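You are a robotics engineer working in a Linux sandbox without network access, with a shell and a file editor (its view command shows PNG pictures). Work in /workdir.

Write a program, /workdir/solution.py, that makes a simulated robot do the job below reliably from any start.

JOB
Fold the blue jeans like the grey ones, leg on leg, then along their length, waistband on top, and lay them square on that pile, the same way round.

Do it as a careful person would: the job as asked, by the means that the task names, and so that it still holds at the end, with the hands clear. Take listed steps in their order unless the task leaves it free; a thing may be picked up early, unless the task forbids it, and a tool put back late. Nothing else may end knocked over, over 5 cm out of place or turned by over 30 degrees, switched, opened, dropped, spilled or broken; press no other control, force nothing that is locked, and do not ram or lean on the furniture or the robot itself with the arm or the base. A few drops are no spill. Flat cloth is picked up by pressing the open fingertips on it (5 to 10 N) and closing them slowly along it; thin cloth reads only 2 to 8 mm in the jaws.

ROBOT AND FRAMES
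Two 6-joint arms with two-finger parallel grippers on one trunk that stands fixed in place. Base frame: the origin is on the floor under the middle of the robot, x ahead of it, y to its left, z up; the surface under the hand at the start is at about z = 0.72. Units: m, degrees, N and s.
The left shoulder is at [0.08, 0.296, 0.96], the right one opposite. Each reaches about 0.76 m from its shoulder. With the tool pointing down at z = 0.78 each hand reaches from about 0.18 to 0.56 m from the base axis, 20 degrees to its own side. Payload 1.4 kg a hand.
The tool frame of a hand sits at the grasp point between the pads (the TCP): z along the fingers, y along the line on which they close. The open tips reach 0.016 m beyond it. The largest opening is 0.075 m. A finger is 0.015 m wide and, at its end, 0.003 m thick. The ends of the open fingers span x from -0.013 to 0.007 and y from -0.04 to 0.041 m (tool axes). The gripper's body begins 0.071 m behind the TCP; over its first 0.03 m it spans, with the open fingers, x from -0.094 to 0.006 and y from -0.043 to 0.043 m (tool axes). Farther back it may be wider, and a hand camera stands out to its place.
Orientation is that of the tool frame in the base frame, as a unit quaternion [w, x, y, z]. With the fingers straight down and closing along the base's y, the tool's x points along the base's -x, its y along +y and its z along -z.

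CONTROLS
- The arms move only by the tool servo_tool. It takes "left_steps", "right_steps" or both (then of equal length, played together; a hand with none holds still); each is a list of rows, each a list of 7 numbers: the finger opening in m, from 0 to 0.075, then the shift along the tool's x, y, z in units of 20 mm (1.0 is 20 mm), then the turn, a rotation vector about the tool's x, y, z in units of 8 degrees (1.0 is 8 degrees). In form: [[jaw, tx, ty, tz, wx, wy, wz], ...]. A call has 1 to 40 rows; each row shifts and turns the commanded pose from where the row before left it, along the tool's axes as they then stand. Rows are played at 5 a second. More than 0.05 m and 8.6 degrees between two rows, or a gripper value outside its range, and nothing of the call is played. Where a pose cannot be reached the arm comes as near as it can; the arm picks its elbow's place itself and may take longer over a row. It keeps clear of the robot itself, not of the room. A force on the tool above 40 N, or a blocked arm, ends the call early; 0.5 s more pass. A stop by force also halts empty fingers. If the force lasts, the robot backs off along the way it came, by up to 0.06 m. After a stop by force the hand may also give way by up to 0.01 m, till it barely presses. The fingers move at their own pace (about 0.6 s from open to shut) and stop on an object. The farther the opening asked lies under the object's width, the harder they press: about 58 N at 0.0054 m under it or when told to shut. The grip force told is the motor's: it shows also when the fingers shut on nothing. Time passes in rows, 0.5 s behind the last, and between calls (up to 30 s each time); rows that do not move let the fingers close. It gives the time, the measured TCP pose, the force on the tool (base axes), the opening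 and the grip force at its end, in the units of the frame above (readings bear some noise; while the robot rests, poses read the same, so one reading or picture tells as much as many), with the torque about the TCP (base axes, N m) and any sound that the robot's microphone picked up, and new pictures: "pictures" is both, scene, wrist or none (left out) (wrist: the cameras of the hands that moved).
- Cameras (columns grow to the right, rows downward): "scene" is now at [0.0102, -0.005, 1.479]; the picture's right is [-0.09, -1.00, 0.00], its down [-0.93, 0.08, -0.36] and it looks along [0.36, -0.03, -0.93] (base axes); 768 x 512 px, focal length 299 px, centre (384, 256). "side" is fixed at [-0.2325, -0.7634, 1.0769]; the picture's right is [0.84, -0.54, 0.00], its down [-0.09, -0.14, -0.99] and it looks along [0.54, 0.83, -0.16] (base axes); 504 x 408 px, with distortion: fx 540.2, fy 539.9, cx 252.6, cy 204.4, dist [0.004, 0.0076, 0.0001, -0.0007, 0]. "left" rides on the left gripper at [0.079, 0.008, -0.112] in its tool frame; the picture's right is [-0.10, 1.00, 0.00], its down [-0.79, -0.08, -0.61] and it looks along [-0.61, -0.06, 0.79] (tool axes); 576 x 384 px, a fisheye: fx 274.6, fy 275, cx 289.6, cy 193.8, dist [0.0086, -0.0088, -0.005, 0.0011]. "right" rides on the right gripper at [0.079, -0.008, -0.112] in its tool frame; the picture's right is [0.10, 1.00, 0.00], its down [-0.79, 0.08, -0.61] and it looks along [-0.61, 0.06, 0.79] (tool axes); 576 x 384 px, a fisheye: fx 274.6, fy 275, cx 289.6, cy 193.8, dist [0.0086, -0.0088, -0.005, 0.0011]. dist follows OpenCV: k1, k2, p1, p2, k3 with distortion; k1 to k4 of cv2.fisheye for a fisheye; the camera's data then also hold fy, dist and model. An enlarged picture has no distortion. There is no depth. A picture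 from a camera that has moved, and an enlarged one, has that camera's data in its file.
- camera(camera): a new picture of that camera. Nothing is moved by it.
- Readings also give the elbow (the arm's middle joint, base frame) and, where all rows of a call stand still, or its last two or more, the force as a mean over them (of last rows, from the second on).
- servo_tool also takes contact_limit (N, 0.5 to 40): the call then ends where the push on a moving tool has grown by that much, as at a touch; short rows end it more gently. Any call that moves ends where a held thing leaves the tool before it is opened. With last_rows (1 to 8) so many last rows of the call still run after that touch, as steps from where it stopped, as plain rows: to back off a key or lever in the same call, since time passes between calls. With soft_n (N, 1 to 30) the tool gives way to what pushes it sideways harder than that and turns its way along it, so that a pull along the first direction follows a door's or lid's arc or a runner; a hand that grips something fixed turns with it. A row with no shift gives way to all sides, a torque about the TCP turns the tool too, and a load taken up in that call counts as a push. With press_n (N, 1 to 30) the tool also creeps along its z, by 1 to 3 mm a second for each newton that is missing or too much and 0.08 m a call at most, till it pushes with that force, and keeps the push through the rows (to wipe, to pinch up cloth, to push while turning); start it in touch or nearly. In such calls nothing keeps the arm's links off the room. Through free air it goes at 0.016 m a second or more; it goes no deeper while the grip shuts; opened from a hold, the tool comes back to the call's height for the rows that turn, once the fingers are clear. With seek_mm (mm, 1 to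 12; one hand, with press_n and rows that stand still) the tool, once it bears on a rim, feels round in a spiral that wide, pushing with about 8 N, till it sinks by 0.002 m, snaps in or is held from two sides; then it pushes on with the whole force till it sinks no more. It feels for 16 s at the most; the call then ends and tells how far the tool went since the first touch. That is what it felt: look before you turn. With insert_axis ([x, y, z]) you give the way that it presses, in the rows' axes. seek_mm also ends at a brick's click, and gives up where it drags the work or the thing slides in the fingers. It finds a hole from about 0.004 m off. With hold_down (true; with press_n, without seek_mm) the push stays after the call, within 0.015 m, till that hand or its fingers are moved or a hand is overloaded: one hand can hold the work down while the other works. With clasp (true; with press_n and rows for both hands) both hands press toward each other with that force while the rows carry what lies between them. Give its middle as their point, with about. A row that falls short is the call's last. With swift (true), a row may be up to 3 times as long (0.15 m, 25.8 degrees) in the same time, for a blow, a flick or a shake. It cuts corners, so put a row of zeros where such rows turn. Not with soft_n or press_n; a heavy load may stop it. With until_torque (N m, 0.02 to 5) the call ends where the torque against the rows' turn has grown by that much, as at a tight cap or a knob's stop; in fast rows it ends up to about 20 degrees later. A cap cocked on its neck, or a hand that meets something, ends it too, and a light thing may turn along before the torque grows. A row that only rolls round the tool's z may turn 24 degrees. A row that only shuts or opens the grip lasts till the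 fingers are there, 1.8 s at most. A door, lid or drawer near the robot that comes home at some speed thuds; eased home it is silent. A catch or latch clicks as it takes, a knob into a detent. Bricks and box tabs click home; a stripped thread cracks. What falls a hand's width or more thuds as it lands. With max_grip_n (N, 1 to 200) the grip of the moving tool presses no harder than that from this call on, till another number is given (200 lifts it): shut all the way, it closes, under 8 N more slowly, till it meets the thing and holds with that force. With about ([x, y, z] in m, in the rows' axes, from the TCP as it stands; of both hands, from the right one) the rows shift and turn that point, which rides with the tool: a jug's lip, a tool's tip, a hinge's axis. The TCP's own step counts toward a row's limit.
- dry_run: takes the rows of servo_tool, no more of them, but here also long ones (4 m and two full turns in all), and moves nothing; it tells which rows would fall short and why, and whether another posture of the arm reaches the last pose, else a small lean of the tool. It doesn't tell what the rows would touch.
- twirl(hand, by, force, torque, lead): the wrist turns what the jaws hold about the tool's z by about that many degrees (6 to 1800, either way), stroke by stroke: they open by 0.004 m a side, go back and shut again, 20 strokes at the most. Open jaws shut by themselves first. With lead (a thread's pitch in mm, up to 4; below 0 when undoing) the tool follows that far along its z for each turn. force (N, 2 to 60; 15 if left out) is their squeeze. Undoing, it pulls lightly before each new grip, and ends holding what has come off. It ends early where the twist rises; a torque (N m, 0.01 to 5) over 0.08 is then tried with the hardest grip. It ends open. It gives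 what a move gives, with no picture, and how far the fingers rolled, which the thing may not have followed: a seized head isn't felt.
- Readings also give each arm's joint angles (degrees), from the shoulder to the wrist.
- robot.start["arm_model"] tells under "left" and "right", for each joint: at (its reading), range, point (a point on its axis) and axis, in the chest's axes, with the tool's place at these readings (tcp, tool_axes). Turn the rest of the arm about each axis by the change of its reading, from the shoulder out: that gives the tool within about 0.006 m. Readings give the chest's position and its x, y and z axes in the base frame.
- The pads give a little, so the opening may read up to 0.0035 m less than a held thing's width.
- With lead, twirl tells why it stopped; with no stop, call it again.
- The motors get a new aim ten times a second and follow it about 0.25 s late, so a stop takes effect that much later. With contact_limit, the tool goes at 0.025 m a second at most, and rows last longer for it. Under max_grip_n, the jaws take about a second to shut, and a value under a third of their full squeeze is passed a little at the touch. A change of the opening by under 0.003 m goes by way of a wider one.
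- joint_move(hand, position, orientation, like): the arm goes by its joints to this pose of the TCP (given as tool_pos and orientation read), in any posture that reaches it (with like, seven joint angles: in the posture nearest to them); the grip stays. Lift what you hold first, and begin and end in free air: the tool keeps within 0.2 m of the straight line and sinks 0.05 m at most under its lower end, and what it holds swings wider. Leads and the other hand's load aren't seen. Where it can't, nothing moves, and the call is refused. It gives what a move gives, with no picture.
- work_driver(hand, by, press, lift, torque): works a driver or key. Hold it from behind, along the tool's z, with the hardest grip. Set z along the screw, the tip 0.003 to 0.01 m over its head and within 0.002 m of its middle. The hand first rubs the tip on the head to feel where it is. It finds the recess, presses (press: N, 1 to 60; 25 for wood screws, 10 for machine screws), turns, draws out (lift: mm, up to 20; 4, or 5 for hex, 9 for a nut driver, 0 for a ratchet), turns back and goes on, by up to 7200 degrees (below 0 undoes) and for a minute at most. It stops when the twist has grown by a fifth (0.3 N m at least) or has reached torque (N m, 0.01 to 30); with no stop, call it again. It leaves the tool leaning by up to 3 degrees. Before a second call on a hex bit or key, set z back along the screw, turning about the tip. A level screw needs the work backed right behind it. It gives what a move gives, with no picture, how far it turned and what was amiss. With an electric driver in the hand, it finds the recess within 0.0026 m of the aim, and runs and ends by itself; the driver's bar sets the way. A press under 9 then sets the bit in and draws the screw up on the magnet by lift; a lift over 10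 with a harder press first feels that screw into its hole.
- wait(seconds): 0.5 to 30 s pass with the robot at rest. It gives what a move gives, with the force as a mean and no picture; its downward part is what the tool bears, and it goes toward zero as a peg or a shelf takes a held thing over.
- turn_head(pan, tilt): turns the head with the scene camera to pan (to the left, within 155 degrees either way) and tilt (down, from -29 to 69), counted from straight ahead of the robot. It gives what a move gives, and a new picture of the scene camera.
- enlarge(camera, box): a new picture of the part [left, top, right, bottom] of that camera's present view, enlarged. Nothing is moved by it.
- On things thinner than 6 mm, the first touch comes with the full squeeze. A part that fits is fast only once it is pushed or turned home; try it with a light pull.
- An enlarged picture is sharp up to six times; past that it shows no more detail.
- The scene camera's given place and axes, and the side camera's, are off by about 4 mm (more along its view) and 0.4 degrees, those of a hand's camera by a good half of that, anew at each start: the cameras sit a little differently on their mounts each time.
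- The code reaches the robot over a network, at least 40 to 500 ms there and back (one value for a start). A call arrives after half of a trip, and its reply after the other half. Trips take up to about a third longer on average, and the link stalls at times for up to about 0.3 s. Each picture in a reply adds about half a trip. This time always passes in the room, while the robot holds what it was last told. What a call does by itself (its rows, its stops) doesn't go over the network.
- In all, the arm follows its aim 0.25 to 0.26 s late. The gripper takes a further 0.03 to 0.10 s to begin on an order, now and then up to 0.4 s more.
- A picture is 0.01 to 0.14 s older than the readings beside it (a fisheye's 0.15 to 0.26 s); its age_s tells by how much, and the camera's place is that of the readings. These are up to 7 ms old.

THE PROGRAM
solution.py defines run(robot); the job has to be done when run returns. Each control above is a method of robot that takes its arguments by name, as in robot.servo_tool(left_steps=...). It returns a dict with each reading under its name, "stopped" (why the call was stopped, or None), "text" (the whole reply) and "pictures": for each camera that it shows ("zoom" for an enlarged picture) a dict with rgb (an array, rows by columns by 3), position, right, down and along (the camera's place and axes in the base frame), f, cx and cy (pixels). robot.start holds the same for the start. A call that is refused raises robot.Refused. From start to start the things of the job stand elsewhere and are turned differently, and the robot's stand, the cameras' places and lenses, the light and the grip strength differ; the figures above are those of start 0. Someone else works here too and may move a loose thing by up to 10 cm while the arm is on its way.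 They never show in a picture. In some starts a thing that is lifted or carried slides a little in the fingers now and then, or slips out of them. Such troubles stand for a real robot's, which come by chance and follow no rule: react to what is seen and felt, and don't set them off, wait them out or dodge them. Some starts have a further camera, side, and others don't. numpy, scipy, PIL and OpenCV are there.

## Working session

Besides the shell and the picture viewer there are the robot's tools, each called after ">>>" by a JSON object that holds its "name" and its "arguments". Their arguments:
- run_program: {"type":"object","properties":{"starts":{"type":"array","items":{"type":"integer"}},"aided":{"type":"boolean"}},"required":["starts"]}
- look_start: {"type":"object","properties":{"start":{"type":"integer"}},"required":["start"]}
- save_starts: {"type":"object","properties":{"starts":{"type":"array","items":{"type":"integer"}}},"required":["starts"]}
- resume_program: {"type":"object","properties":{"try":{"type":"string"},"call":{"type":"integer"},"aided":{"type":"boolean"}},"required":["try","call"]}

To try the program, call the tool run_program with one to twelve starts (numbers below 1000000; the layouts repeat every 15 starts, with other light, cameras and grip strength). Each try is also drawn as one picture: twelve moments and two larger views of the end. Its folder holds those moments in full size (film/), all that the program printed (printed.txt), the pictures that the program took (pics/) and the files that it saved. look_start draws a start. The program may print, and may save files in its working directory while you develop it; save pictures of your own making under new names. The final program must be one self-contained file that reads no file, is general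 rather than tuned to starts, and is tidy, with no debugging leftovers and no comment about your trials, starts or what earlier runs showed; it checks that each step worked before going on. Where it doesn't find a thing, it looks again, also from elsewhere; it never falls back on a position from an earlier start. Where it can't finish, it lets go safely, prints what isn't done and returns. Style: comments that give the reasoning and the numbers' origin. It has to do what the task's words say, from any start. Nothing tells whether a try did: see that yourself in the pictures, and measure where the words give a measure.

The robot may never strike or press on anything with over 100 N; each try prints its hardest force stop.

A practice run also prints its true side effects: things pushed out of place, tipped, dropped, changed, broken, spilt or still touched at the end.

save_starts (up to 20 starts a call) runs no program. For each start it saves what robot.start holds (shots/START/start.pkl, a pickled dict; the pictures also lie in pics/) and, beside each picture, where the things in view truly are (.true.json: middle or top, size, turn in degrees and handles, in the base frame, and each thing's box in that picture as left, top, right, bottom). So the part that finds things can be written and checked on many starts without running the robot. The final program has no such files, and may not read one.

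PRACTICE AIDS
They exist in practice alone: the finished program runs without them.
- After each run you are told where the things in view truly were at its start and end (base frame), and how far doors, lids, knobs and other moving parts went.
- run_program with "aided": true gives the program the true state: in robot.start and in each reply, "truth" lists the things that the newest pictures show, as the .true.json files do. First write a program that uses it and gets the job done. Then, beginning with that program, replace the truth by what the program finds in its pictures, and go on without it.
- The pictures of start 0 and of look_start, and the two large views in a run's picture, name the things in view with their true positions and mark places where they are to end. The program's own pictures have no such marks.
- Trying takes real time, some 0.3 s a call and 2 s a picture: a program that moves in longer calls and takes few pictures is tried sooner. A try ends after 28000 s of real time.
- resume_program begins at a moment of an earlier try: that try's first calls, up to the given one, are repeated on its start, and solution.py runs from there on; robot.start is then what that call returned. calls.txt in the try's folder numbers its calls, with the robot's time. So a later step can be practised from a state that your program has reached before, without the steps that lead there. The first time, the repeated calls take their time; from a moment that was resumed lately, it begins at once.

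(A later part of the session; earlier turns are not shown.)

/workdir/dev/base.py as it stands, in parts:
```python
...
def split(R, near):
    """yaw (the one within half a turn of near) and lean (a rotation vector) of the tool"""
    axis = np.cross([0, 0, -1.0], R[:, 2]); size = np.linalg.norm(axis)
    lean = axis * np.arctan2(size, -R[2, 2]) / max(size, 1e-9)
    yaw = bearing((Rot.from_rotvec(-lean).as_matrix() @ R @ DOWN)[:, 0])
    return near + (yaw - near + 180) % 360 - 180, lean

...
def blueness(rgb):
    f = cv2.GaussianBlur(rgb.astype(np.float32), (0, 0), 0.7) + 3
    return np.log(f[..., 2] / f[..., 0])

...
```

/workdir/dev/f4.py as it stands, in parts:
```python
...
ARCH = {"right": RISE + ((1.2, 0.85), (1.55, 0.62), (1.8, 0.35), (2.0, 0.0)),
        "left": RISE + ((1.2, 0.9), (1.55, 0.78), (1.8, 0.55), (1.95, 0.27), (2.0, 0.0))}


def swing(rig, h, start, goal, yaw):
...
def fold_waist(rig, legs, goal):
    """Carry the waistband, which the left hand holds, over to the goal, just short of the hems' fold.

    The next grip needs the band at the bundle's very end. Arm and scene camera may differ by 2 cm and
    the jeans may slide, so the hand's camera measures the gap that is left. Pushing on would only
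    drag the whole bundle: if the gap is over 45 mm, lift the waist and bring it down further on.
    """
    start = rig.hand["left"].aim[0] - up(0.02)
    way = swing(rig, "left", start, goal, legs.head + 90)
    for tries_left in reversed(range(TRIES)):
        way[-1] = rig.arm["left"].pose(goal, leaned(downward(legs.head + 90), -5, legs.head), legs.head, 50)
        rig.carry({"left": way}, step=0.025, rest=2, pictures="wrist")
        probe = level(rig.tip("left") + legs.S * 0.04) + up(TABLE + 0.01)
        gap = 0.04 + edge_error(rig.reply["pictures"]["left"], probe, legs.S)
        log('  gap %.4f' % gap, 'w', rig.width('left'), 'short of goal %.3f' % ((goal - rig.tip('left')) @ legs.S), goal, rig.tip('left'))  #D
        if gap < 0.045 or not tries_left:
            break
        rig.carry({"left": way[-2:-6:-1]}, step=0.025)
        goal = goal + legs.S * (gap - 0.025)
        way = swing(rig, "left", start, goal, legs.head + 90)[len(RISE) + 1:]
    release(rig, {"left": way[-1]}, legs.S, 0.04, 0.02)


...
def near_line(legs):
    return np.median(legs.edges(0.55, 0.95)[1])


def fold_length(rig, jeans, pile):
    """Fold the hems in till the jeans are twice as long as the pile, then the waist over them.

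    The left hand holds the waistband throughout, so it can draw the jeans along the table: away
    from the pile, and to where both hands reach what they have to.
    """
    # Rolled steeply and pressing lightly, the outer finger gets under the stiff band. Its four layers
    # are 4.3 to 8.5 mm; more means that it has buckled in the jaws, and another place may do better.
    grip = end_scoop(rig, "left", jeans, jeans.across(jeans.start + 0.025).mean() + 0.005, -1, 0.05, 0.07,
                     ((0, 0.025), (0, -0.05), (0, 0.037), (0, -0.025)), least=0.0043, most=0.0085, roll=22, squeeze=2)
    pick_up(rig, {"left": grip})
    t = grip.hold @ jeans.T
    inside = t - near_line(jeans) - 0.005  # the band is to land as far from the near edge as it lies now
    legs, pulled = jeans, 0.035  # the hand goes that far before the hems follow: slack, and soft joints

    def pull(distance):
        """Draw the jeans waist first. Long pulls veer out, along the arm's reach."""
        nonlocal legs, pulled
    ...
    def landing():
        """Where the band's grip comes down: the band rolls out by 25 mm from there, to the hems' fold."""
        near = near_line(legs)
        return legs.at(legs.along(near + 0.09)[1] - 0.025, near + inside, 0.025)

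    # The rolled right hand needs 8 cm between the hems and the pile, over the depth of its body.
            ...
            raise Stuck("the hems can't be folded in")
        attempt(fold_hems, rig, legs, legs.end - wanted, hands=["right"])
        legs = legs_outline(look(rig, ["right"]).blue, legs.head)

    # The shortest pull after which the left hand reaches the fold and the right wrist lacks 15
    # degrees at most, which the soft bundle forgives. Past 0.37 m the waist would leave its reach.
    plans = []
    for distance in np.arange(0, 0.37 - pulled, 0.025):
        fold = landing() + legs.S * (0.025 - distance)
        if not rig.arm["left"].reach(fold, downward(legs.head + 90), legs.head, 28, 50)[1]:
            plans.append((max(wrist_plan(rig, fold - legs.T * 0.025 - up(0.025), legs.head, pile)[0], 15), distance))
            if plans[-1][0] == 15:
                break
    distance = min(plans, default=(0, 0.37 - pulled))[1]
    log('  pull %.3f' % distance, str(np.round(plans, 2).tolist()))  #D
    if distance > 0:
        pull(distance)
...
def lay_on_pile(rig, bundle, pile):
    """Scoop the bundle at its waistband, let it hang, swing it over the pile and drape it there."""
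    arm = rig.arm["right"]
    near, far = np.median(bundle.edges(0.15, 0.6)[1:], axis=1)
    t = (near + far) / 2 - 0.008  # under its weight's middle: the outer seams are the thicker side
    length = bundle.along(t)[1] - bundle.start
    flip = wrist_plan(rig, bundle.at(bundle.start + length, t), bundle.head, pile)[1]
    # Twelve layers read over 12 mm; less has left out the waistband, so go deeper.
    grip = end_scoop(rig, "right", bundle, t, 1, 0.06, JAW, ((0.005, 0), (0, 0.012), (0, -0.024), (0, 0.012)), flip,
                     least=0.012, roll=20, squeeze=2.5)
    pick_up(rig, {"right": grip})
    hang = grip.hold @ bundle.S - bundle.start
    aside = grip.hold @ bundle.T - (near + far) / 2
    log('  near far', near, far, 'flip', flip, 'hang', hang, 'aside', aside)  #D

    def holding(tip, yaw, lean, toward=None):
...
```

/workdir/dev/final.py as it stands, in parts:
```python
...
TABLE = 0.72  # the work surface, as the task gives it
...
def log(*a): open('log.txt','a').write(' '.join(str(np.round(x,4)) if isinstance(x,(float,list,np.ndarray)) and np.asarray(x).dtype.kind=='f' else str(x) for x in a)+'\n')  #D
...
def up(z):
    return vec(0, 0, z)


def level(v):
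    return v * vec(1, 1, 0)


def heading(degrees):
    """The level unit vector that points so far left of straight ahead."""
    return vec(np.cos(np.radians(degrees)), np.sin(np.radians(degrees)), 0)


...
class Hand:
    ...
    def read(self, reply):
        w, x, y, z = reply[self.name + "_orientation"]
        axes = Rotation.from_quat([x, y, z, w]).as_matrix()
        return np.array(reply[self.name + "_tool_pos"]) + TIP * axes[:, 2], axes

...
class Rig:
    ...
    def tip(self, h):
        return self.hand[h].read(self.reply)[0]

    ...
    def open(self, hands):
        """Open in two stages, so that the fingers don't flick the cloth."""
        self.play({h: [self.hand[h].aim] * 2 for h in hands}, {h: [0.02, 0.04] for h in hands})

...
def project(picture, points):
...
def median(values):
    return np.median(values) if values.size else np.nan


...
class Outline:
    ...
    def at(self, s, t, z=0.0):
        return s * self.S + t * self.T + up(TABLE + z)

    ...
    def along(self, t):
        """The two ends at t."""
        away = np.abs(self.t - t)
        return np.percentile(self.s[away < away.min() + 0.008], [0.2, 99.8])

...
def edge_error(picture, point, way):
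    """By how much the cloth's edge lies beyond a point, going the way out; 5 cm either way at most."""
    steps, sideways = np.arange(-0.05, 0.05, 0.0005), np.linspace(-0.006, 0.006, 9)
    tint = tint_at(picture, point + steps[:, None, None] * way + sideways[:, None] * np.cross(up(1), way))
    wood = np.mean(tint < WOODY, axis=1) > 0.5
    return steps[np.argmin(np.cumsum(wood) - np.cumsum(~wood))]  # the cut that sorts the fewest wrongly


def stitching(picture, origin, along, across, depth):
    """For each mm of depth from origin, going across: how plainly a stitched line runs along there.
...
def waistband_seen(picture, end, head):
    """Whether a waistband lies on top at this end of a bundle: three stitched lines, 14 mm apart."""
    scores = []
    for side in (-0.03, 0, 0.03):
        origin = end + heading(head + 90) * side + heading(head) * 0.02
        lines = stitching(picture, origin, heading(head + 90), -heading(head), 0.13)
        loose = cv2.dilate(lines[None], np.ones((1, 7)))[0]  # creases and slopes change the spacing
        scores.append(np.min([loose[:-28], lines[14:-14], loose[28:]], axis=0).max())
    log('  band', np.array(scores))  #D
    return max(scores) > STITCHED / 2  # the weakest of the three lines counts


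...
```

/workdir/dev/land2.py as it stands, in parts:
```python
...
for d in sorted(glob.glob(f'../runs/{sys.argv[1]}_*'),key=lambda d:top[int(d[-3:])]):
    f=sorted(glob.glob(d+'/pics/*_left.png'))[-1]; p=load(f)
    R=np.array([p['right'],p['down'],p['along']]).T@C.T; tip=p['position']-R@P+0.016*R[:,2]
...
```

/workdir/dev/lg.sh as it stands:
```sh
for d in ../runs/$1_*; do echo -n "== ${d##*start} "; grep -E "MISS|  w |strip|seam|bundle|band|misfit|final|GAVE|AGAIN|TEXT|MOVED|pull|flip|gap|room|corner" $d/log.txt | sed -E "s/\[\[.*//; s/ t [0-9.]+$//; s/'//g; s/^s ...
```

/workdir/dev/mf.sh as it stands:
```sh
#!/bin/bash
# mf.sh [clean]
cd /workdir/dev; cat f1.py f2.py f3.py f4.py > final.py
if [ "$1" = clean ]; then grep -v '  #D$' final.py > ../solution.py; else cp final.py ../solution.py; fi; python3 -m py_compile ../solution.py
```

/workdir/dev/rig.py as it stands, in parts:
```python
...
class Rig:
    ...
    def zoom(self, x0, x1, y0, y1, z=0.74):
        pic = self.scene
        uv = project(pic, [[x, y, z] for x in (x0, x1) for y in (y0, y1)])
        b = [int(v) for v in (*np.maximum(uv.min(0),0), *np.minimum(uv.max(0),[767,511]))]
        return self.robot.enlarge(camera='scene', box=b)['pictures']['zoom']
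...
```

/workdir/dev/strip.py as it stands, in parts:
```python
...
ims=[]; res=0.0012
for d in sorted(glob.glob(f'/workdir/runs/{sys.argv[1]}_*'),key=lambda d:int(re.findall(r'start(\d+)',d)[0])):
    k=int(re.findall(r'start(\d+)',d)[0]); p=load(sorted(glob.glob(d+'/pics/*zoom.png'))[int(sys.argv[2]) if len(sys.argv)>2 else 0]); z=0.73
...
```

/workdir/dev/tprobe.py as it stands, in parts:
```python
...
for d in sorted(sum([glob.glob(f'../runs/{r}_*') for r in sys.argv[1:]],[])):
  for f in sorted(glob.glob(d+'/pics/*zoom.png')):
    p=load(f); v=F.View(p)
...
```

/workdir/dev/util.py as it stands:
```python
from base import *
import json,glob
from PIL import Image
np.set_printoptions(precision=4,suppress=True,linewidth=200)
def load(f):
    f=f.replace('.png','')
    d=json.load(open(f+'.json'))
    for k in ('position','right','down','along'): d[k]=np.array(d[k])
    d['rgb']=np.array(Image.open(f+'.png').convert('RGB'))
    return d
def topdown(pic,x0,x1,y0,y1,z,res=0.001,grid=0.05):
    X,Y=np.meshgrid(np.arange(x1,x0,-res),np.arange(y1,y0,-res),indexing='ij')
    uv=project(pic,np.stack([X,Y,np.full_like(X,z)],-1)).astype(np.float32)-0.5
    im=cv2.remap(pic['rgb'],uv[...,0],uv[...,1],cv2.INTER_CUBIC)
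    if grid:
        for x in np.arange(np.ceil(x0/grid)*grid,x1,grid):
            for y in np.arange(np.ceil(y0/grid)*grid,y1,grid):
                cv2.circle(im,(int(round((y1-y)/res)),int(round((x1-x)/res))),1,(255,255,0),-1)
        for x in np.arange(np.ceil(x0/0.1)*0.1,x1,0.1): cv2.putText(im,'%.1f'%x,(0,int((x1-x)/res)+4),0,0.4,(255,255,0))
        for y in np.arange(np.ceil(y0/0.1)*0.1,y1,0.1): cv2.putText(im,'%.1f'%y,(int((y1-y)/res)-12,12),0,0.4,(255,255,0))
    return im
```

```bash
cd /workdir/dev; bash lg.sh 043 | sed -E 's/corner 0.0[0-9]+: [0-9:]+;//g' | cut -c1-1500; python3 fin.py 043
```

```text
== 267  w [L, R] [0.0076 0.0054];strip 0.7203 0.1074; 24:52; 15:67; 11:127;   w [L] [0.0064]; room 0.067; room 0.098; w [R] [0.0035]; pull 0.000 ; gap 0.0315 w 0.0067 sg -0.003;bundle 0.2747 0.047 0.1832 -93.4924; band [0.0084 0.0762 0.0578]; w [R] [0.0129]; flip 0; misfit [-0.0184 0.0155] 0.9032; misfit [ 0.0127 -0.0033] 2.0589;final [ 0.0126 -0.0029] 2.0723; band [0.1002 0.1023 0.1003];
== 268  w [L, R] [0.0013 0.0044]; MISS [L]; w [L] [0.0042];strip 0.7211 0.1154; 43:2; 130:1; 3:16;   w [L] [0.0043]; room 0.070; room 0.102; w [R] [0.0039]; pull 0.100 ; gap 0.0295 w 0.0044 sg -0.000;bundle 0.2916 0.0523 0.19 -90.0155; band [0.039 0.0877 0.0784]; w [R] [0.0093]; MISS [R]; w [R] [0.0139]; flip 180; misfit [0.023 0.0059] 2.1489; misfit [0.011 0.0048] 0.7059;final [0.0121 0.0059] 1.2781; band [0.0952 0.0989 0.0797];
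== 269  w [L, R] [0.0031 0.0031];strip 0.7209 0.1039; 88:85; 105:85; 60:85;  strip 0.713 0.1142; 76:0; 29:0; 4:51;   w [L] [0.0063]; room 0.090; w [R] [0.0047]; pull 0.225 ; gap 0.0190 w 0.0067 sg -0.004;bundle 0.2741 0.0499 0.192 -89.843; band [0.0675 0.0405 0.0355]; w [R] [0.0127]; flip 180; misfit [-0.0095 -0.0052] 0.8846;final [-0.0048 -0.0061] 1.8289; band [0.0232 0.1031 0.1289];
== 270  w [L, R] [0.0038 0.0032];strip 0.7072 0.1065; 80:0; 3:2; 3:33;   w [L] [0.0043]; room 0.080; w [R] [0.0038]; pull 0.075 ; gap 0.0375 w 0.0043 sg 0.001;bundle 0.273 0.0484 0.1875 -93.6092; band [0.0524 0.0834 0.0596]; w [R] [0.0123]; flip 180; misfit [ 0.0076 -0.0035] 5.7551;final [ 0.0084 -0.0004] 6.4892; band [0.0827 0.0807 0.0975];
== 271  w [L, R] [0.0036 0.004 ];strip 0.7124 0.1117; 2:1; 4:1; 4:22;   w [L] [0.0062]; room 0.081; w [R] [0.0035]; pull 0.100 ; gap 0.0290 w 0.004 sg 0.004;bundle 0.2907 0.0503 0.192 -89.4674; band [0.0666 0.0963 0.0612]; w [R] [0.011]; MISS [R]; w [R] [0.014]; flip 180; misfit [0.0238 0.0248] 7.4444; misfit [0.0148 0.0061] 2.9396;final [-0.0068 -0.0021] 0.8672; band [0.0826 0.1023 0.0951];
== 272  w [L, R] [0.0027 0.0023]; MISS [L, R]; w [L, R] [0.003 0.0055];strip 0.7072 0.1058; 93:17; 57:93; 22:98;   w [L] [0.0081]; room 0.080; w [R] [0.0038]; pull 0.325 ; gap 0.0350 w 0.0075 sg -0.002;bundle 0.2787 0.0481 0.1931 -96.0026; band [0.0042 0.0593 0.0543]; w [R] [0.0141]; flip 180; misfit [0.0354 0.0052] -6.9044; misfit [-0.0023 0.0052] 0.0996;final [-0.0063 0.0069] -0.8415; band [0.088 0.1163 0.1062];
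== 273  w [L, R] [0.0073 0.0075];strip 0.7298 0.1113; 30:66; 27:78; 28:78;   w [L] [0.004]; MISS [L]; w [L] [0.0067]; room 0.097; w [R] [0.0043]; pull 0.025 ; gap 0.0200 w 0.0066 sg -0.002;bundle 0.2767 0.0487 0.188 -95.3641; band [0.1098 0.0888 0.1046]; w [R] [0.0104]; MISS [R]; w [R] [0.0112]; MISS [R]; w [R] [0.011]; MISS [R]; w [R] [0.0109]; flip 0; misfit [-0. 0.0205] -0.9405; misfit [-0.0049 0.0011] 1.3051;final [-0.0064 0.0106] 25.1291;GAVE UP they lie 12 mm and 25 degrees off the pile;
== 274  w [L, R] [0.0046 0.0074];strip 0.7243 0.109; 48:1; 23:2; 4:45;   w [L] [0.0047]; room 0.067; room 0.103; w [R] [0.0037]; pull 0.000 ; gap 0.0405 w 0.0048 sg 0.006;bundle 0.2709 0.0477 0.1857 -93.5117; band [0.0276 0.0153 0.0135]; w [R] [0.0126]; flip 0; misfit [-0.0029 0.0045] 4.2365;final [-0.0003 0.0054] 3.8011; band [0.0895 0.1085 0.1015];
== 275  w [L, R] [0.0052 0.0052];strip 0.7096 0.1111; 19:73; 19:79; 24:135;   w [L] [0.0042]; MISS [L]; w [L] [0.0041]; MISS [L]; w [L] [0.0044]; room 0.061; room 0.099; w [R] [0.0068]; pull 0.000 ; gap 0.0690 w 0.0044 sg 0.003; gap 0.0240 w 0.0044 sg 0.003;bundle 0.2553 0.0437 0.1835 -93.2306; band [0.0459 0.0838 0.0919]; w [R] [0.0106]; MISS [R]; w [R] [0.0084]; MISS [R]; w [R] [0.0071]; MISS [R];AGAIN lay_on_pile the cloth is not where it was seen;bundle 0.2528 0.0437 0.1848 -88.2062; band [0.0578 0.0585 0.0636]; w [R] [0.0069]; MISS [R]; w [R] [0.0106]; MISS [R]; w [R] [0.0121]; flip 0; misfit [-0.013 0.0235] -0.7554; misfit [-0.0065 0.0047] -2.1951;final [-0.0055 0.006] -1.9427; band [0.0036 0.0027];GAVE UP their waistband is not to be seen on top, over the grey one;
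== 276  w [L, R] [0.005 0.0074];strip 0.7252 0.1124; 24:57; 24:82; 24:116;   w [L] [0.004]; MISS [L]; w [L] [0.0048]; room 0.089; w [R] [0.0048]; pull 0.200 ; gap 0.0155 w 0.0048 sg -0.004;bundle 0.285 0.0511 0.1973 -94.5503; band [0.0276 0.1172 0.0743]; w [R] [0.0085]; MISS [R]; w [R] [0.011]; MISS [R]; w [R] [0.0131]; flip 180; misfit [0.0261 0.0014] 10.7625; misfit [ 0.0085 -0.0066] 4.1705;final [ 0.0048 -0.0064] 2.4781; band [0.0006 0.0815 0.0344];
== 277  w [L, R] [0.002 0.0034]; MISS [L]; w [L] [0.0032];strip 0.7223 0.1095; 7:43; 3:1; 14:128;   w [L] [0.006]; room 0.078; room 0.101; w [R] [0.0059]; pull 0.000 ; gap 0.0455 w 0.0066 sg -0.002; gap 0.0500 w 0.0063 sg -0.001; gap 0.0410 w 0.0063 sg 0.001;bundle 0.3125 0.0501 0.1949 -87.8832; band [0.0762 0.0093 0.0373]; w [R] [0.0051]; MISS [R]; TEXT [stopped in row 8 (R hand): the force on the tool passed its limit at 40 N (the readings are from after the stop); the commanded pose is now the measured one]; w [R] [0.0066]; MISS [R]; w [R] [0.0077]; MISS [R];AGAIN lay_on_pile the cloth is not where it was seen;bundle 0.2948 0.0483 0.1947 -85.5; band [0.0734 0.0676 0.0317]; w [R] [0.0075]; MISS [R]; w [R] [0.0088]; MISS [R]; w [R] [0.0078]; MISS [R]; w [R] [0.0085]; flip 0; misfit [-0.1845 0.1521] -71.5877;final [-0.177 0.1404] -71.5525;GAVE UP they lie 226 mm and 72 degrees off the pile;
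== 278  w [L, R] [0.002 0.0049]; MISS [L]; w [L] [0.0048];strip 0.7244 0.1116; 40:16; 34:58; 23:114;   w [L] [0.0066]; room 0.049; room 0.092; w [R] [0.0055]; pull 0.000 ; gap 0.0360 w 0.0064 sg -0.006;bundle 0.274 0.0451 0.1839 -95.6429; band [0.0618 0.0199 0.0179]; w [R] [0.0135]; flip 0; misfit [-0.0184 -0.0091] -2.2383; misfit [ 0.0027 -0.0047] -0.9304;final [ 0.0074 -0.0059] -1.2663; band [0.073 0.106 0.0815];
numpy/_core/fromnumeric.py:3860: RuntimeWarning: Mean of empty slice.
  return _methods._mean(a, axis=axis, dtype=dtype,
numpy/_core/_methods.py:144: RuntimeWarning: invalid value encountered in scalar divide
  ret = ret.dtype.type(ret / rcount)
/workdir/dev/fin.py:10: RuntimeWarning: invalid value encountered in cast
  a=np.clip(a*(115/np.median(a[a>0])),0,255).astype(np.uint8)
```

View /workdir/pics/m.png

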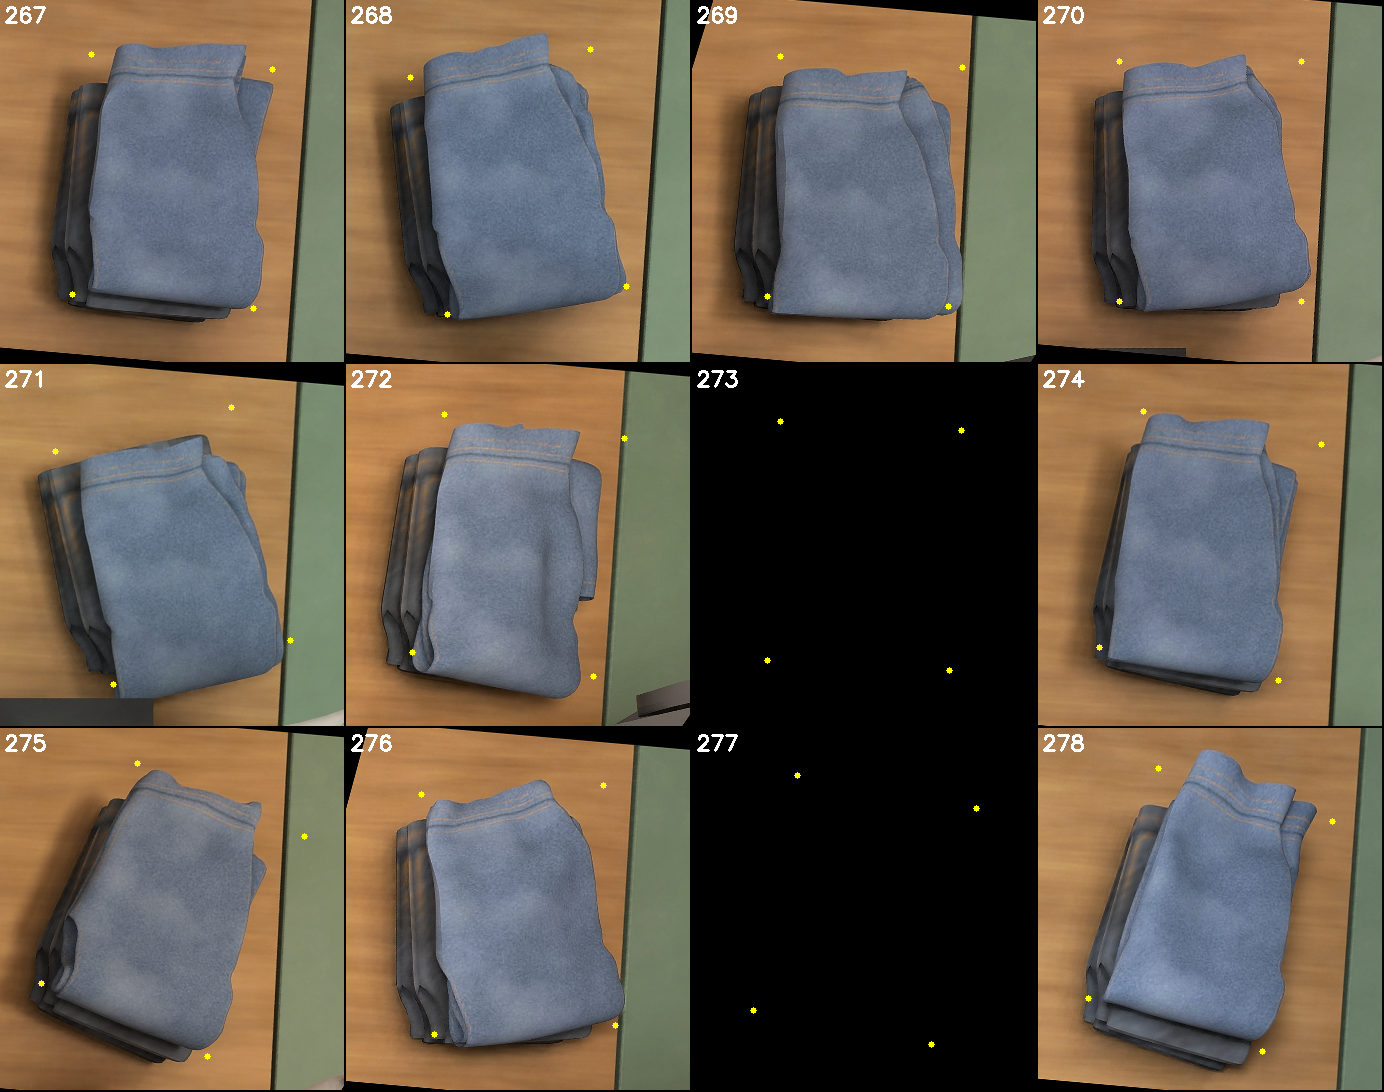

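```bash
cd /workdir/dev; cat > bun2.py <<'E'
# bun2.py run : the first zoom after the waist fold (bundle on the table)
from util import *
import sys,re
ims=[]; res=0.0011
for d in sorted(glob.glob(f'/workdir/runs/{sys.argv[1]}_*'),key=lambda d:int(re.findall(r'start(\d+)',d)[0])):
    k=int(re.findall(r'start(\d+)',d)[0]); n=int(sorted(glob.glob(d+'/pics/*_left.png'))[-1].split('/')[-1][:3])
    p=load([f for f in sorted(glob.glob(d+'/pics/*zoom.png')) if int(f.split('/')[-1][:3])>n][0]); z=0.745
    b=blueness(p['rgb']); w=np.median(b[b<-0.45]); v,u=np.nonzero(cv2.erode((b>w+0.87).astype(np.uint8),np.ones((7,7))))
    r=p['along']+np.outer((u-p['cx'])/p['f'],p['right'])+np.outer((v-p['cy'])/p['f'],p['down'])
    q=p['position']+r*((z-p['position'][2])/r[:,2:]); c=np.percentile(q,[0.5,99.5],axis=0).mean(0)
    a=topdown(p,c[0]-0.15,c[0]+0.15,c[1]-0.19,c[1]+0.19,z,res,grid=0)[:270,:344]
    a=np.clip(a*(125/np.median(a[a>0])),0,255).astype(np.uint8)
    cv2.putText(a,str(k),(4,22),0,0.7,(255,255,255),2); ims.append(np.pad(a,((0,2),(0,2),(0,0))))
while len(ims)%4: ims.append(ims[0]*0)
Image.fromarray(np.vstack([np.hstack(ims[i:i+4]) for i in range(0,len(ims),4)])).save('/workdir/pics/m.png')
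E
python3 bun2.py 043
```

```text
(no output)
```

View /workdir/pics/m.png

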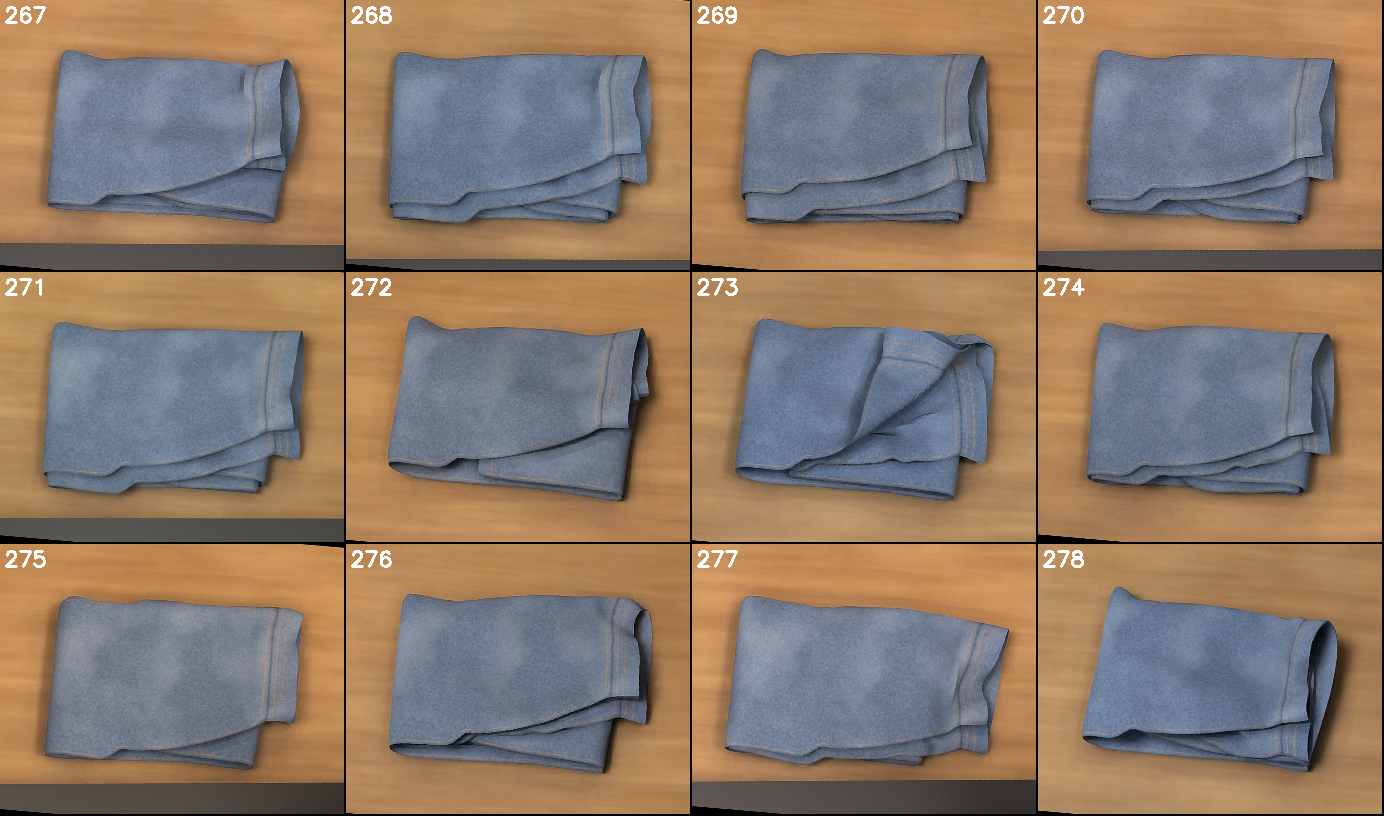

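View /workdir/runs/043_start273/film.png

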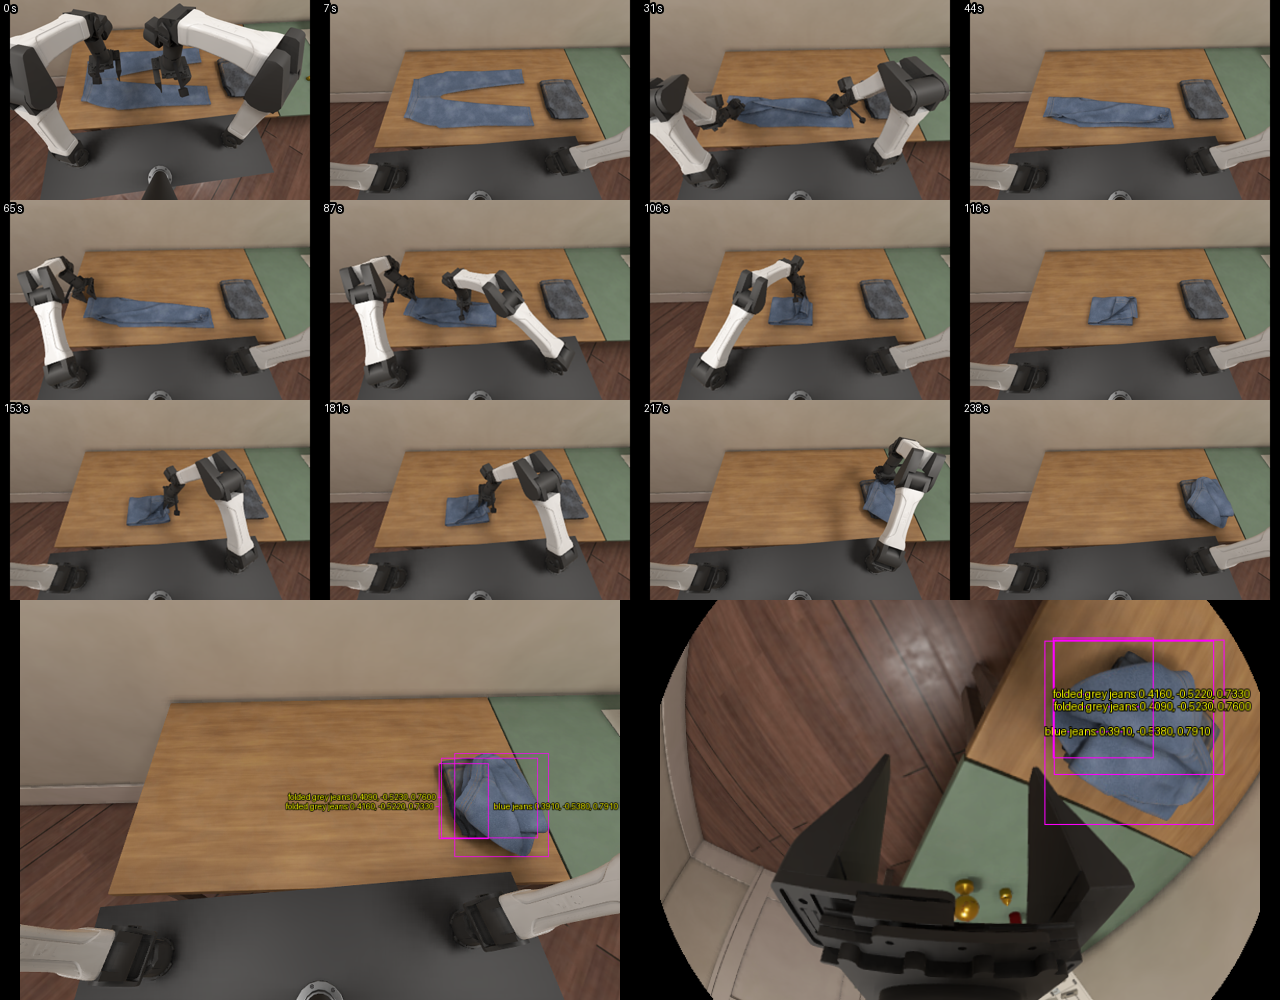

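```bash
cd /workdir/dev; cat > wl.py <<'E'
# wl.py run mode : left wrist picture at the first landing (mode 0) or at the last set-down of the waist scoop (mode 1)
from util import *
import sys,re
ims=[]
for d in sorted(glob.glob(f'/workdir/runs/{sys.argv[1]}_*')):
    k=d[-3:]; F=sorted(glob.glob(d+'/pics/*_left.png')); n=max(1,sum('  gap' in l for l in open(d+'/log.txt')))
    f=F[-n-int(sys.argv[2])]; im=load(f)['rgb'].copy(); im=np.clip(im*(110/np.median(im)),0,255).astype(np.uint8)
    im=cv2.resize(im,None,fx=0.75,fy=0.75); cv2.putText(im,k,(4,22),0,0.7,(255,255,255),2); ims.append(im)
while len(ims)%4: ims.append(ims[0]*0)
Image.fromarray(np.vstack([np.hstack(ims[i:i+4]) for i in range(0,len(ims),4)])).save(f'/workdir/pics/m{sys.argv[2]}.png')
E
python3 wl.py 043 0; python3 wl.py 043 1; grep -A14 "^strip" ../runs/043_start273/log.txt | tail -12;  grep -E -B1 -A3 "settle l" ../runs/043_start273/log.txt | tail -22
```

```text
  seam 0.53: 28 mm, 78
  corner 0.060: 70 mm, 0
  corner 0.045: 74 mm, 0
pile [ 0.4171 -0.5252  0.    ] -3.0128 0.2669 [-0.1102  0.0713]
  settle l [-0.004] F [0.2 1.5 6.2] trim 0.0
     high -0.0060
  w ['left'] [0.004] t 56.6
  MISS ['left']
  settle l [-0.0065] F [-0.6 -0.1  6.7] trim 0.0
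     high -0.0059
  settle l [-0.004] F [0.1 2.2 7.4] trim 0.0
     high -0.0063
pile [ 0.4171 -0.5253  0.    ] -3.0128 0.2669 [-0.1119  0.0689]
  settle l [-0.007  0.011] F [-0.8 -1.1 10.8] trim 0.0
     high 0.0000
  settle r [-0.0045 -0.007 ] F [-6.7  0.3 10.8] trim 0.0
     high 0.0000
  settle l [-0.0025  0.005 ] F [-2.6 -0.6  9.1] trim -1.9
     high 0.0000
  settle r [ 0.001  -0.0025] F [-4.4 -0.8 11.1] trim -1.4
     high 0.0000
--
pile [ 0.4171 -0.5252  0.    ] -3.0128 0.2669 [-0.1102  0.0713]
  settle l [-0.004] F [0.2 1.5 6.2] trim 0.0
     high -0.0060
  w ['left'] [0.004] t 56.6
  MISS ['left']
  settle l [-0.0065] F [-0.6 -0.1  6.7] trim 0.0
     high -0.0059
  settle l [-0.004] F [0.1 2.2 7.4] trim 0.0
     high -0.0063
  w ['left'] [0.0067] t 70.0
  room 0.097
```

View /workdir/pics/m0.png

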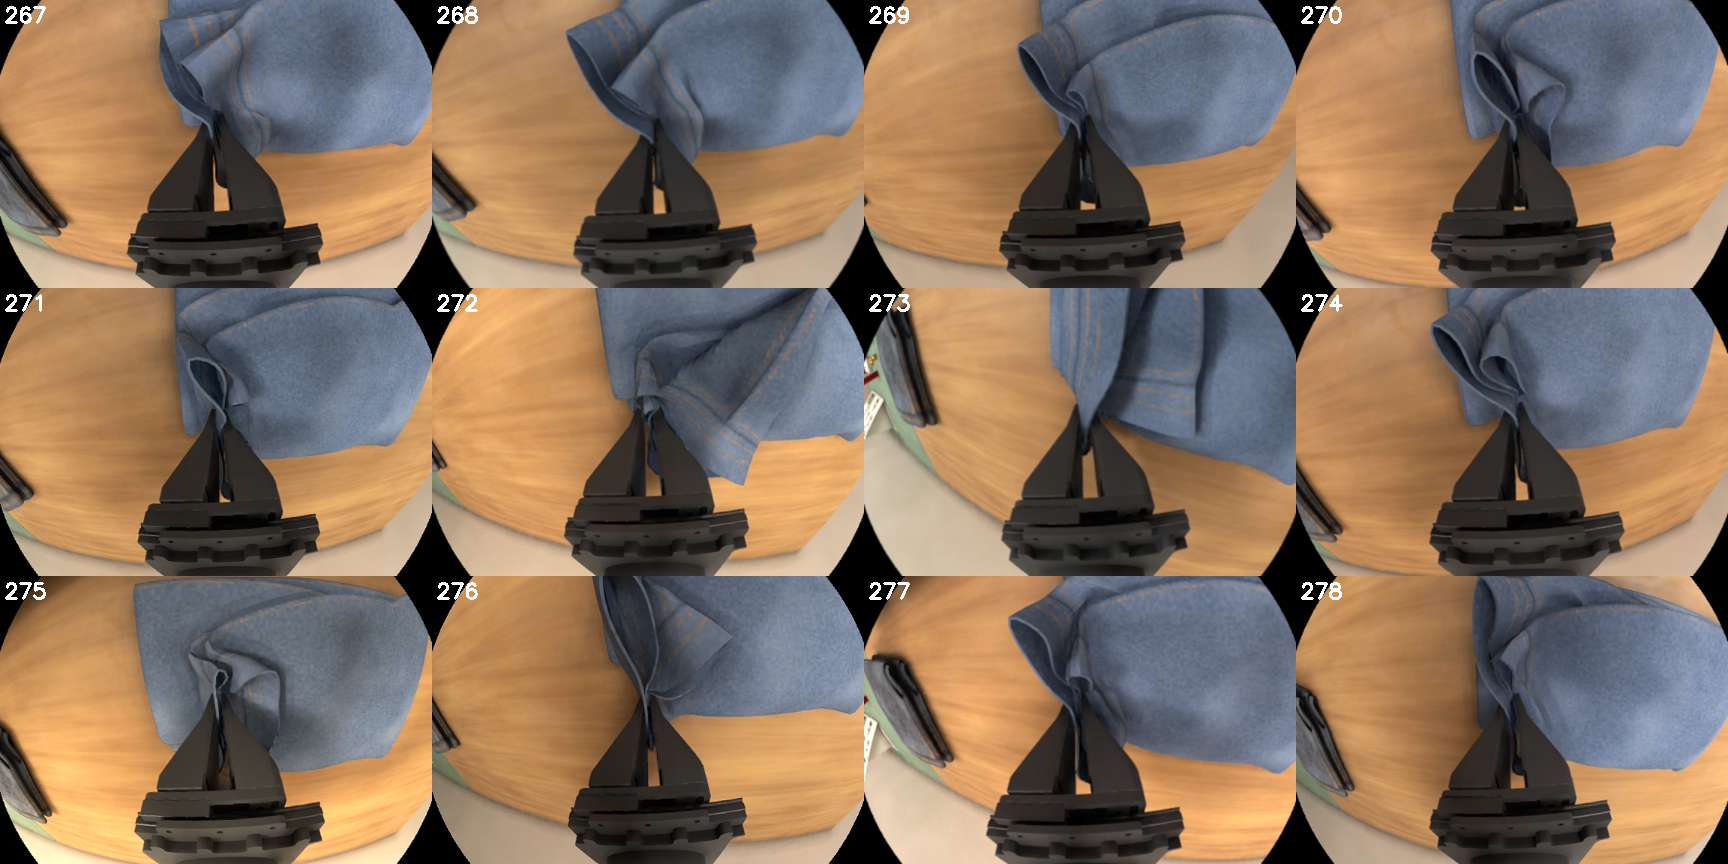

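View /workdir/pics/m1.png

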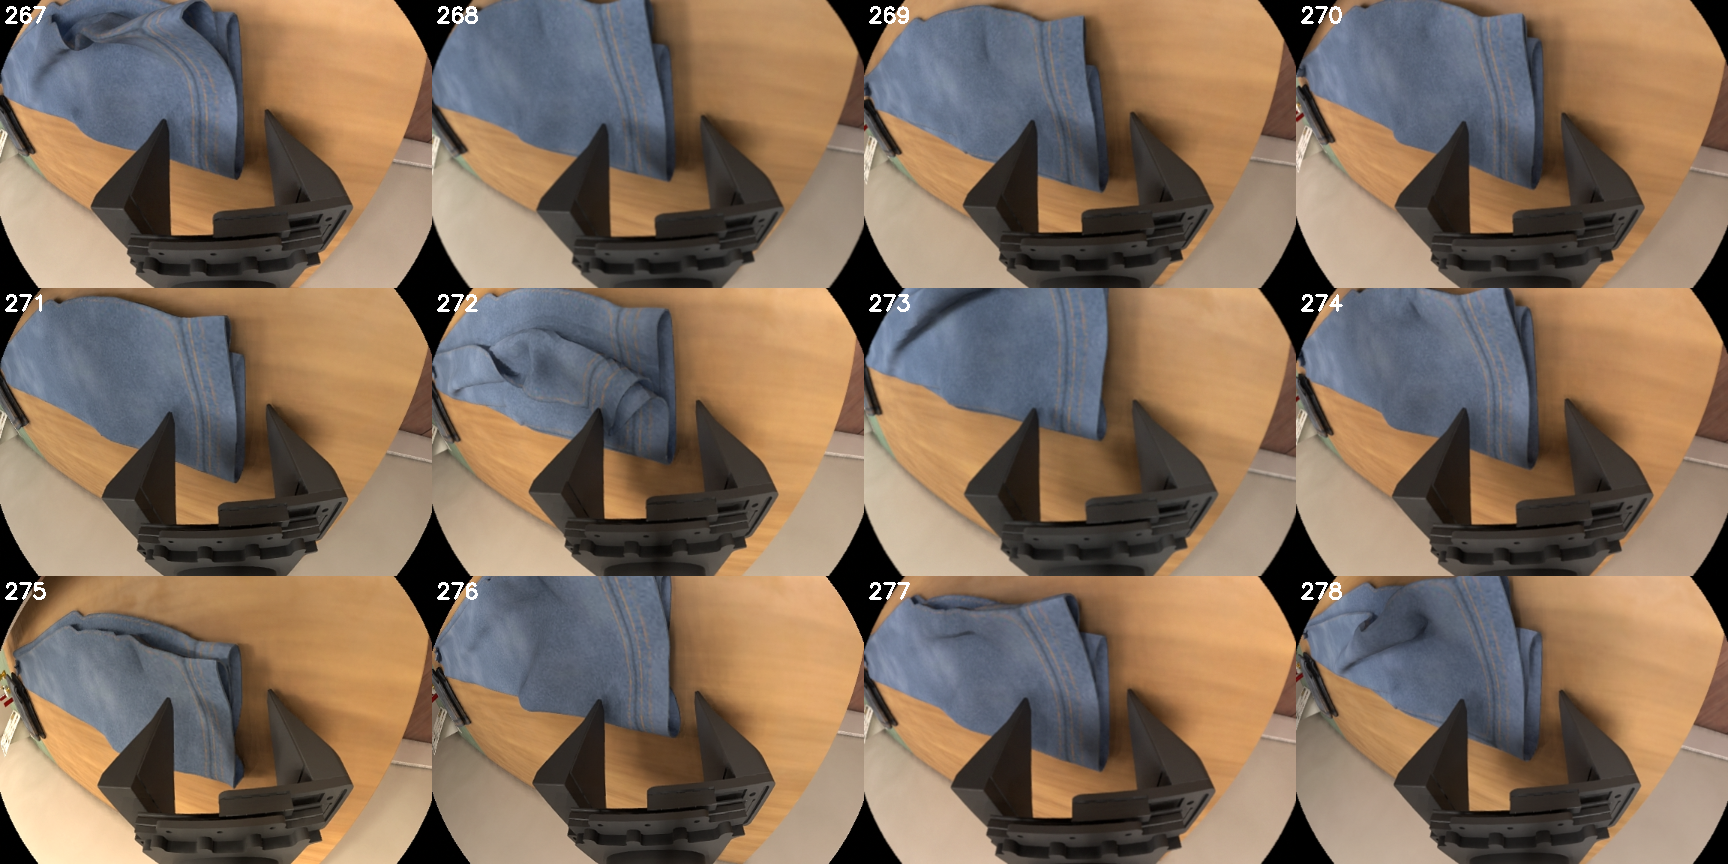

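```bash
cd /workdir/dev; python3 - <<'E'
s=open('f4.py').read()
def rep(a,b):
    global s
    assert s.count(a)==1,(a,s.count(a))
    s=s.replace(a,b)
rep('''    The next grip needs the band at the bundle's very end. Arm and scene camera may differ by 2 cm and
    the jeans may slide, so the hand's camera measures the gap that is left. Pushing on would only
    drag the whole bundle: if the gap is over 45 mm, lift the waist and bring it down further on.
''','''    The next grip needs the band within 3 cm of the fold. Arm and scene camera may differ by 2 cm and
    the jeans may slide, so the hand's camera measures the gap from the fingers to the fold. If it is
    too wide, lift the waist and bring it down further on: pushing would only drag the whole bundle.
''')
rep('''Carry the waistband, which the left hand holds, over to the goal, just short of the hems' fold.''','''Carry the waistband, which the left hand holds, over to the goal short of the hems' fold.''')
rep('''        probe = level(rig.tip("left") + legs.S * 0.04) + up(TABLE + 0.01)
        gap = 0.04 + edge_error(rig.reply["pictures"]["left"], probe, legs.S)
        log('  gap %.4f' % gap,''','''        band_end = level(rig.tip("left") + legs.S * ROLL_OUT) + up(TABLE + 0.01)
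        short = edge_error(rig.reply["pictures"]["left"], band_end, legs.S)
        log('  gap %.4f' % short,''')
rep("        if gap < 0.045 or not tries_left:","        if short < 0.027 or not tries_left:")
rep("        goal = goal + legs.S * (gap - 0.025)","        goal = goal + legs.S * (short - 0.01)")
rep('''        """Where the band's grip comes down: the band rolls out by 25 mm from there, to the hems' fold."""
        near = near_line(legs)
        return legs.at(legs.along(near + 0.09)[1] - 0.025, near + inside, 0.025)
''','''        """Where the band's grip comes down for the band to end at the hems' fold."""
        near = near_line(legs)
        return legs.at(legs.along(near + 0.09)[1] - ROLL_OUT, near + inside, 0.025)
''')
rep("fold = landing() + legs.S * (0.025 - distance)","fold = landing() + legs.S * (ROLL_OUT - distance)")
rep('''(1.95, 0.27), (2.0, 0.0))}
''','''(1.95, 0.27), (2.0, 0.0))}
ROLL_OUT = 0.055  # let go, the waistband ends this far ahead of the fingers: the grip's depth and its bend
''')
rep('''    # are 4.3 to 8.5 mm; more means that it has buckled in the jaws, and another place may do better.
''','''    # are 4 to 8.5 mm; more means that it is crumpled in the jaws. Further tries stay near its middle:
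    # held near the edge where its two halves join, their free corners flop over.
''')
rep("((0, 0.025), (0, -0.05), (0, 0.037), (0, -0.025)), least=0.0043, most=0.0085","((0, -0.012), (0, 0.018), (0.005, -0.024), (0, 0.012)), least=0.004, most=0.0085")
rep("    # Twelve layers read over 12 mm; less has left out the waistband, so go deeper.","    # Twelve layers read over 12 mm; less has left out the waistband or the hems' fold, so go deeper.")
open('f4.py','w').write(s)
s=open('f2.py').read()
rep("heading(head) * 0.02\n        lines = stitching(picture, origin, heading(head + 90), -heading(head), 0.13)","heading(head) * 0.05\n        lines = stitching(picture, origin, heading(head + 90), -heading(head), 0.16)")
open('f2.py','w').write(s)
E
./mf.sh; cat > tband.py <<'E'
import re,glob,sys,numpy as np
from util import load
import final as F
F.log=lambda *a: print(*a,end=' ')
for run in sys.argv[1:]:
  for d in sorted(glob.glob(f'../runs/{run}_*')):
    L=open(d+'/log.txt').read().split('\n')
    try:
        num=lambda k:[float(x) for x in re.findall(r'-?\d+\.\d*',[l for l in L if l.startswith(k)][-1])]
        pl,fi,bu=num('pile'),num('final'),num('bundle')
    except IndexError: continue
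    Z=sorted(glob.glob(d+'/pics/*zoom.png'))[-1]; last=sorted(glob.glob(d+'/pics/*.png'))[-1]
    if Z!=last: continue
    head=pl[3]+fi[3]; end=np.array(pl[:3])+fi[:3]+F.heading(head)*bu[0]/2+F.up(0.799)
    print(d[-12:],F.waistband_seen(load(Z),end,head))
E
python3 tband.py 042 043 037
```

```text
  band [0.1251 0.1021 0.0959] 042_start255 True
  band [0.1063 0.0901 0.1033] 042_start256 True
  band [0.1126 0.0901 0.114 ] 042_start257 True
  band [0.0226 0.0833 0.1024] 042_start258 True
  band [0.1314 0.1064 0.0752] 042_start259 True
  band [0.     0.0049 0.0035] 042_start260 False
  band [0.0033 0.0798 0.0928] 042_start261 True
  band [0.096  0.0737 0.1031] 042_start262 True
  band [0.1015 0.0787 0.1009] 042_start263 True
  band [0.1547 0.083  0.1105] 042_start264 True
  band [0.0765 0.0826 0.0774] 042_start265 True
  band [0.0871 0.092  0.0701] 042_start266 True
  band [0.1022 0.1018 0.1011] 043_start267 True
  band [0.0964 0.0995 0.0805] 043_start268 True
  band [0.0246 0.1004 0.1339] 043_start269 True
  band [0.0771 0.0796 0.0981] 043_start270 True
  band [0.0824 0.1003 0.0957] 043_start271 True
  band [0.0919 0.1176 0.1064] 043_start272 True
  band [0.0896 0.11   0.1015] 043_start274 True
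  band [0.0037 0.0022 0.    ] 043_start275 False
  band [0.0007 0.0798 0.0309] 043_start276 True
  band [0.0707 0.1028 0.0848] 043_start278 True
  band [0.0466 0.0925 0.0749] 037_start240 True
  band [0.0812 0.0702 0.0625] 037_start241 True
  band [0.     0.0525 0.0649] 037_start242 True
  band [0.0711 0.0936 0.0949] 037_start243 True
  band [0.0129 0.0939 0.1055] 037_start244 True
  band [0.     0.0009 0.0055] 037_start245 False
  band [0.0519 0.0941 0.0886] 037_start246 True
  band [0.0714 0.0765 0.0453] 037_start247 True
  band [0.0454 0.0895 0.112 ] 037_start248 True
  band [0.0025 0.0773 0.0761] 037_start251 True
  band [0.0309 0.0977 0.0807] 037_start253 True
  band [0.0269 0.1097 0.081 ] 037_start254 True
```

```bash
cd /workdir/dev; python3 - <<'E'
import re,glob,sys,numpy as np,cv2
from util import load,Image
import final as F
d='../runs/043_start275'
L=open(d+'/log.txt').read().split('\n')
num=lambda k:[float(x) for x in re.findall(r'-?\d+\.\d*',[l for l in L if l.startswith(k)][-1])]
pl,fi,bu=num('pile'),num('final'),num('bundle'); print(pl,fi,bu)
Z=sorted(glob.glob(d+'/pics/*zoom.png'))[-1]; p=load(Z)
head=pl[3]+fi[3]; end=np.array(pl[:3])+fi[:3]+F.heading(head)*bu[0]/2+F.up(0.799)
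im=p['rgb'].copy()
for side in (-0.03,0,0.03):
    o=end+F.heading(head+90)*side+F.heading(head)*0.05
    lines=F.stitching(p,o,F.heading(head+90),-F.heading(head),0.16); print(np.round(lines[30:110]*1000).astype(int))
    for k in np.arange(0,0.16,0.01):
        u=F.project(p,o-F.heading(head)*k); cv2.circle(im,(int(u[0]),int(u[1])),1,(255,255,0),-1)
Image.fromarray(im).save('/workdir/pics/m.png')
E
```

```text
[0.38, -0.5659, 0.0, -23.6294, 0.2576, -0.302, -0.1297] [-0.0055, 0.006, 0.0, -1.9427] [0.2528, 0.0437, 0.1848, -88.2062]
[  0   0   0   0   0   0   0   0   0   0   0  12  74 115 118 113  43   0   0   0   0   0   0   0   0   0  29  72 134 135  69   8   0   0   0   0   0   0   0   0   0   4   0   0   0   0   0   0   0
   0   0   0   0   0   0   0   0   0   0   0   0   0   0   0   0   0   0   0   0   0   0   0   0   0   0   0   0   0   0   0]
[  0   0   0   0   0   0   0   0   0   0   0   0   0   0 125 135  80  43   7   0  12  31  41  45  22   1   7  18  56 132 179 184 137  67  16   6   2   2   0   0   0   0   0   0   0   0   0   0   0
   0   0   0   0   0   0   0   0   0   0   0   0   0   0   0   0   0   0   0   0   0   0   0   0   0   0   0   0   0   0   0]
[  0   0   0   0   0   0   0   0   0   0   0   0   0   0   0   0   0   0   0  61  44   0   0   0   0   0  22  68  76  70 114 152 149 122  77  16   0   0   0   0   0   0   0   0   0   0   0   0   0
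   0   0   0   0   0   0   0   0   0   0   0   0   0   0   0   0   0   0   0   0   0   0   0   0   0   0   0   0   0   0   0]
```

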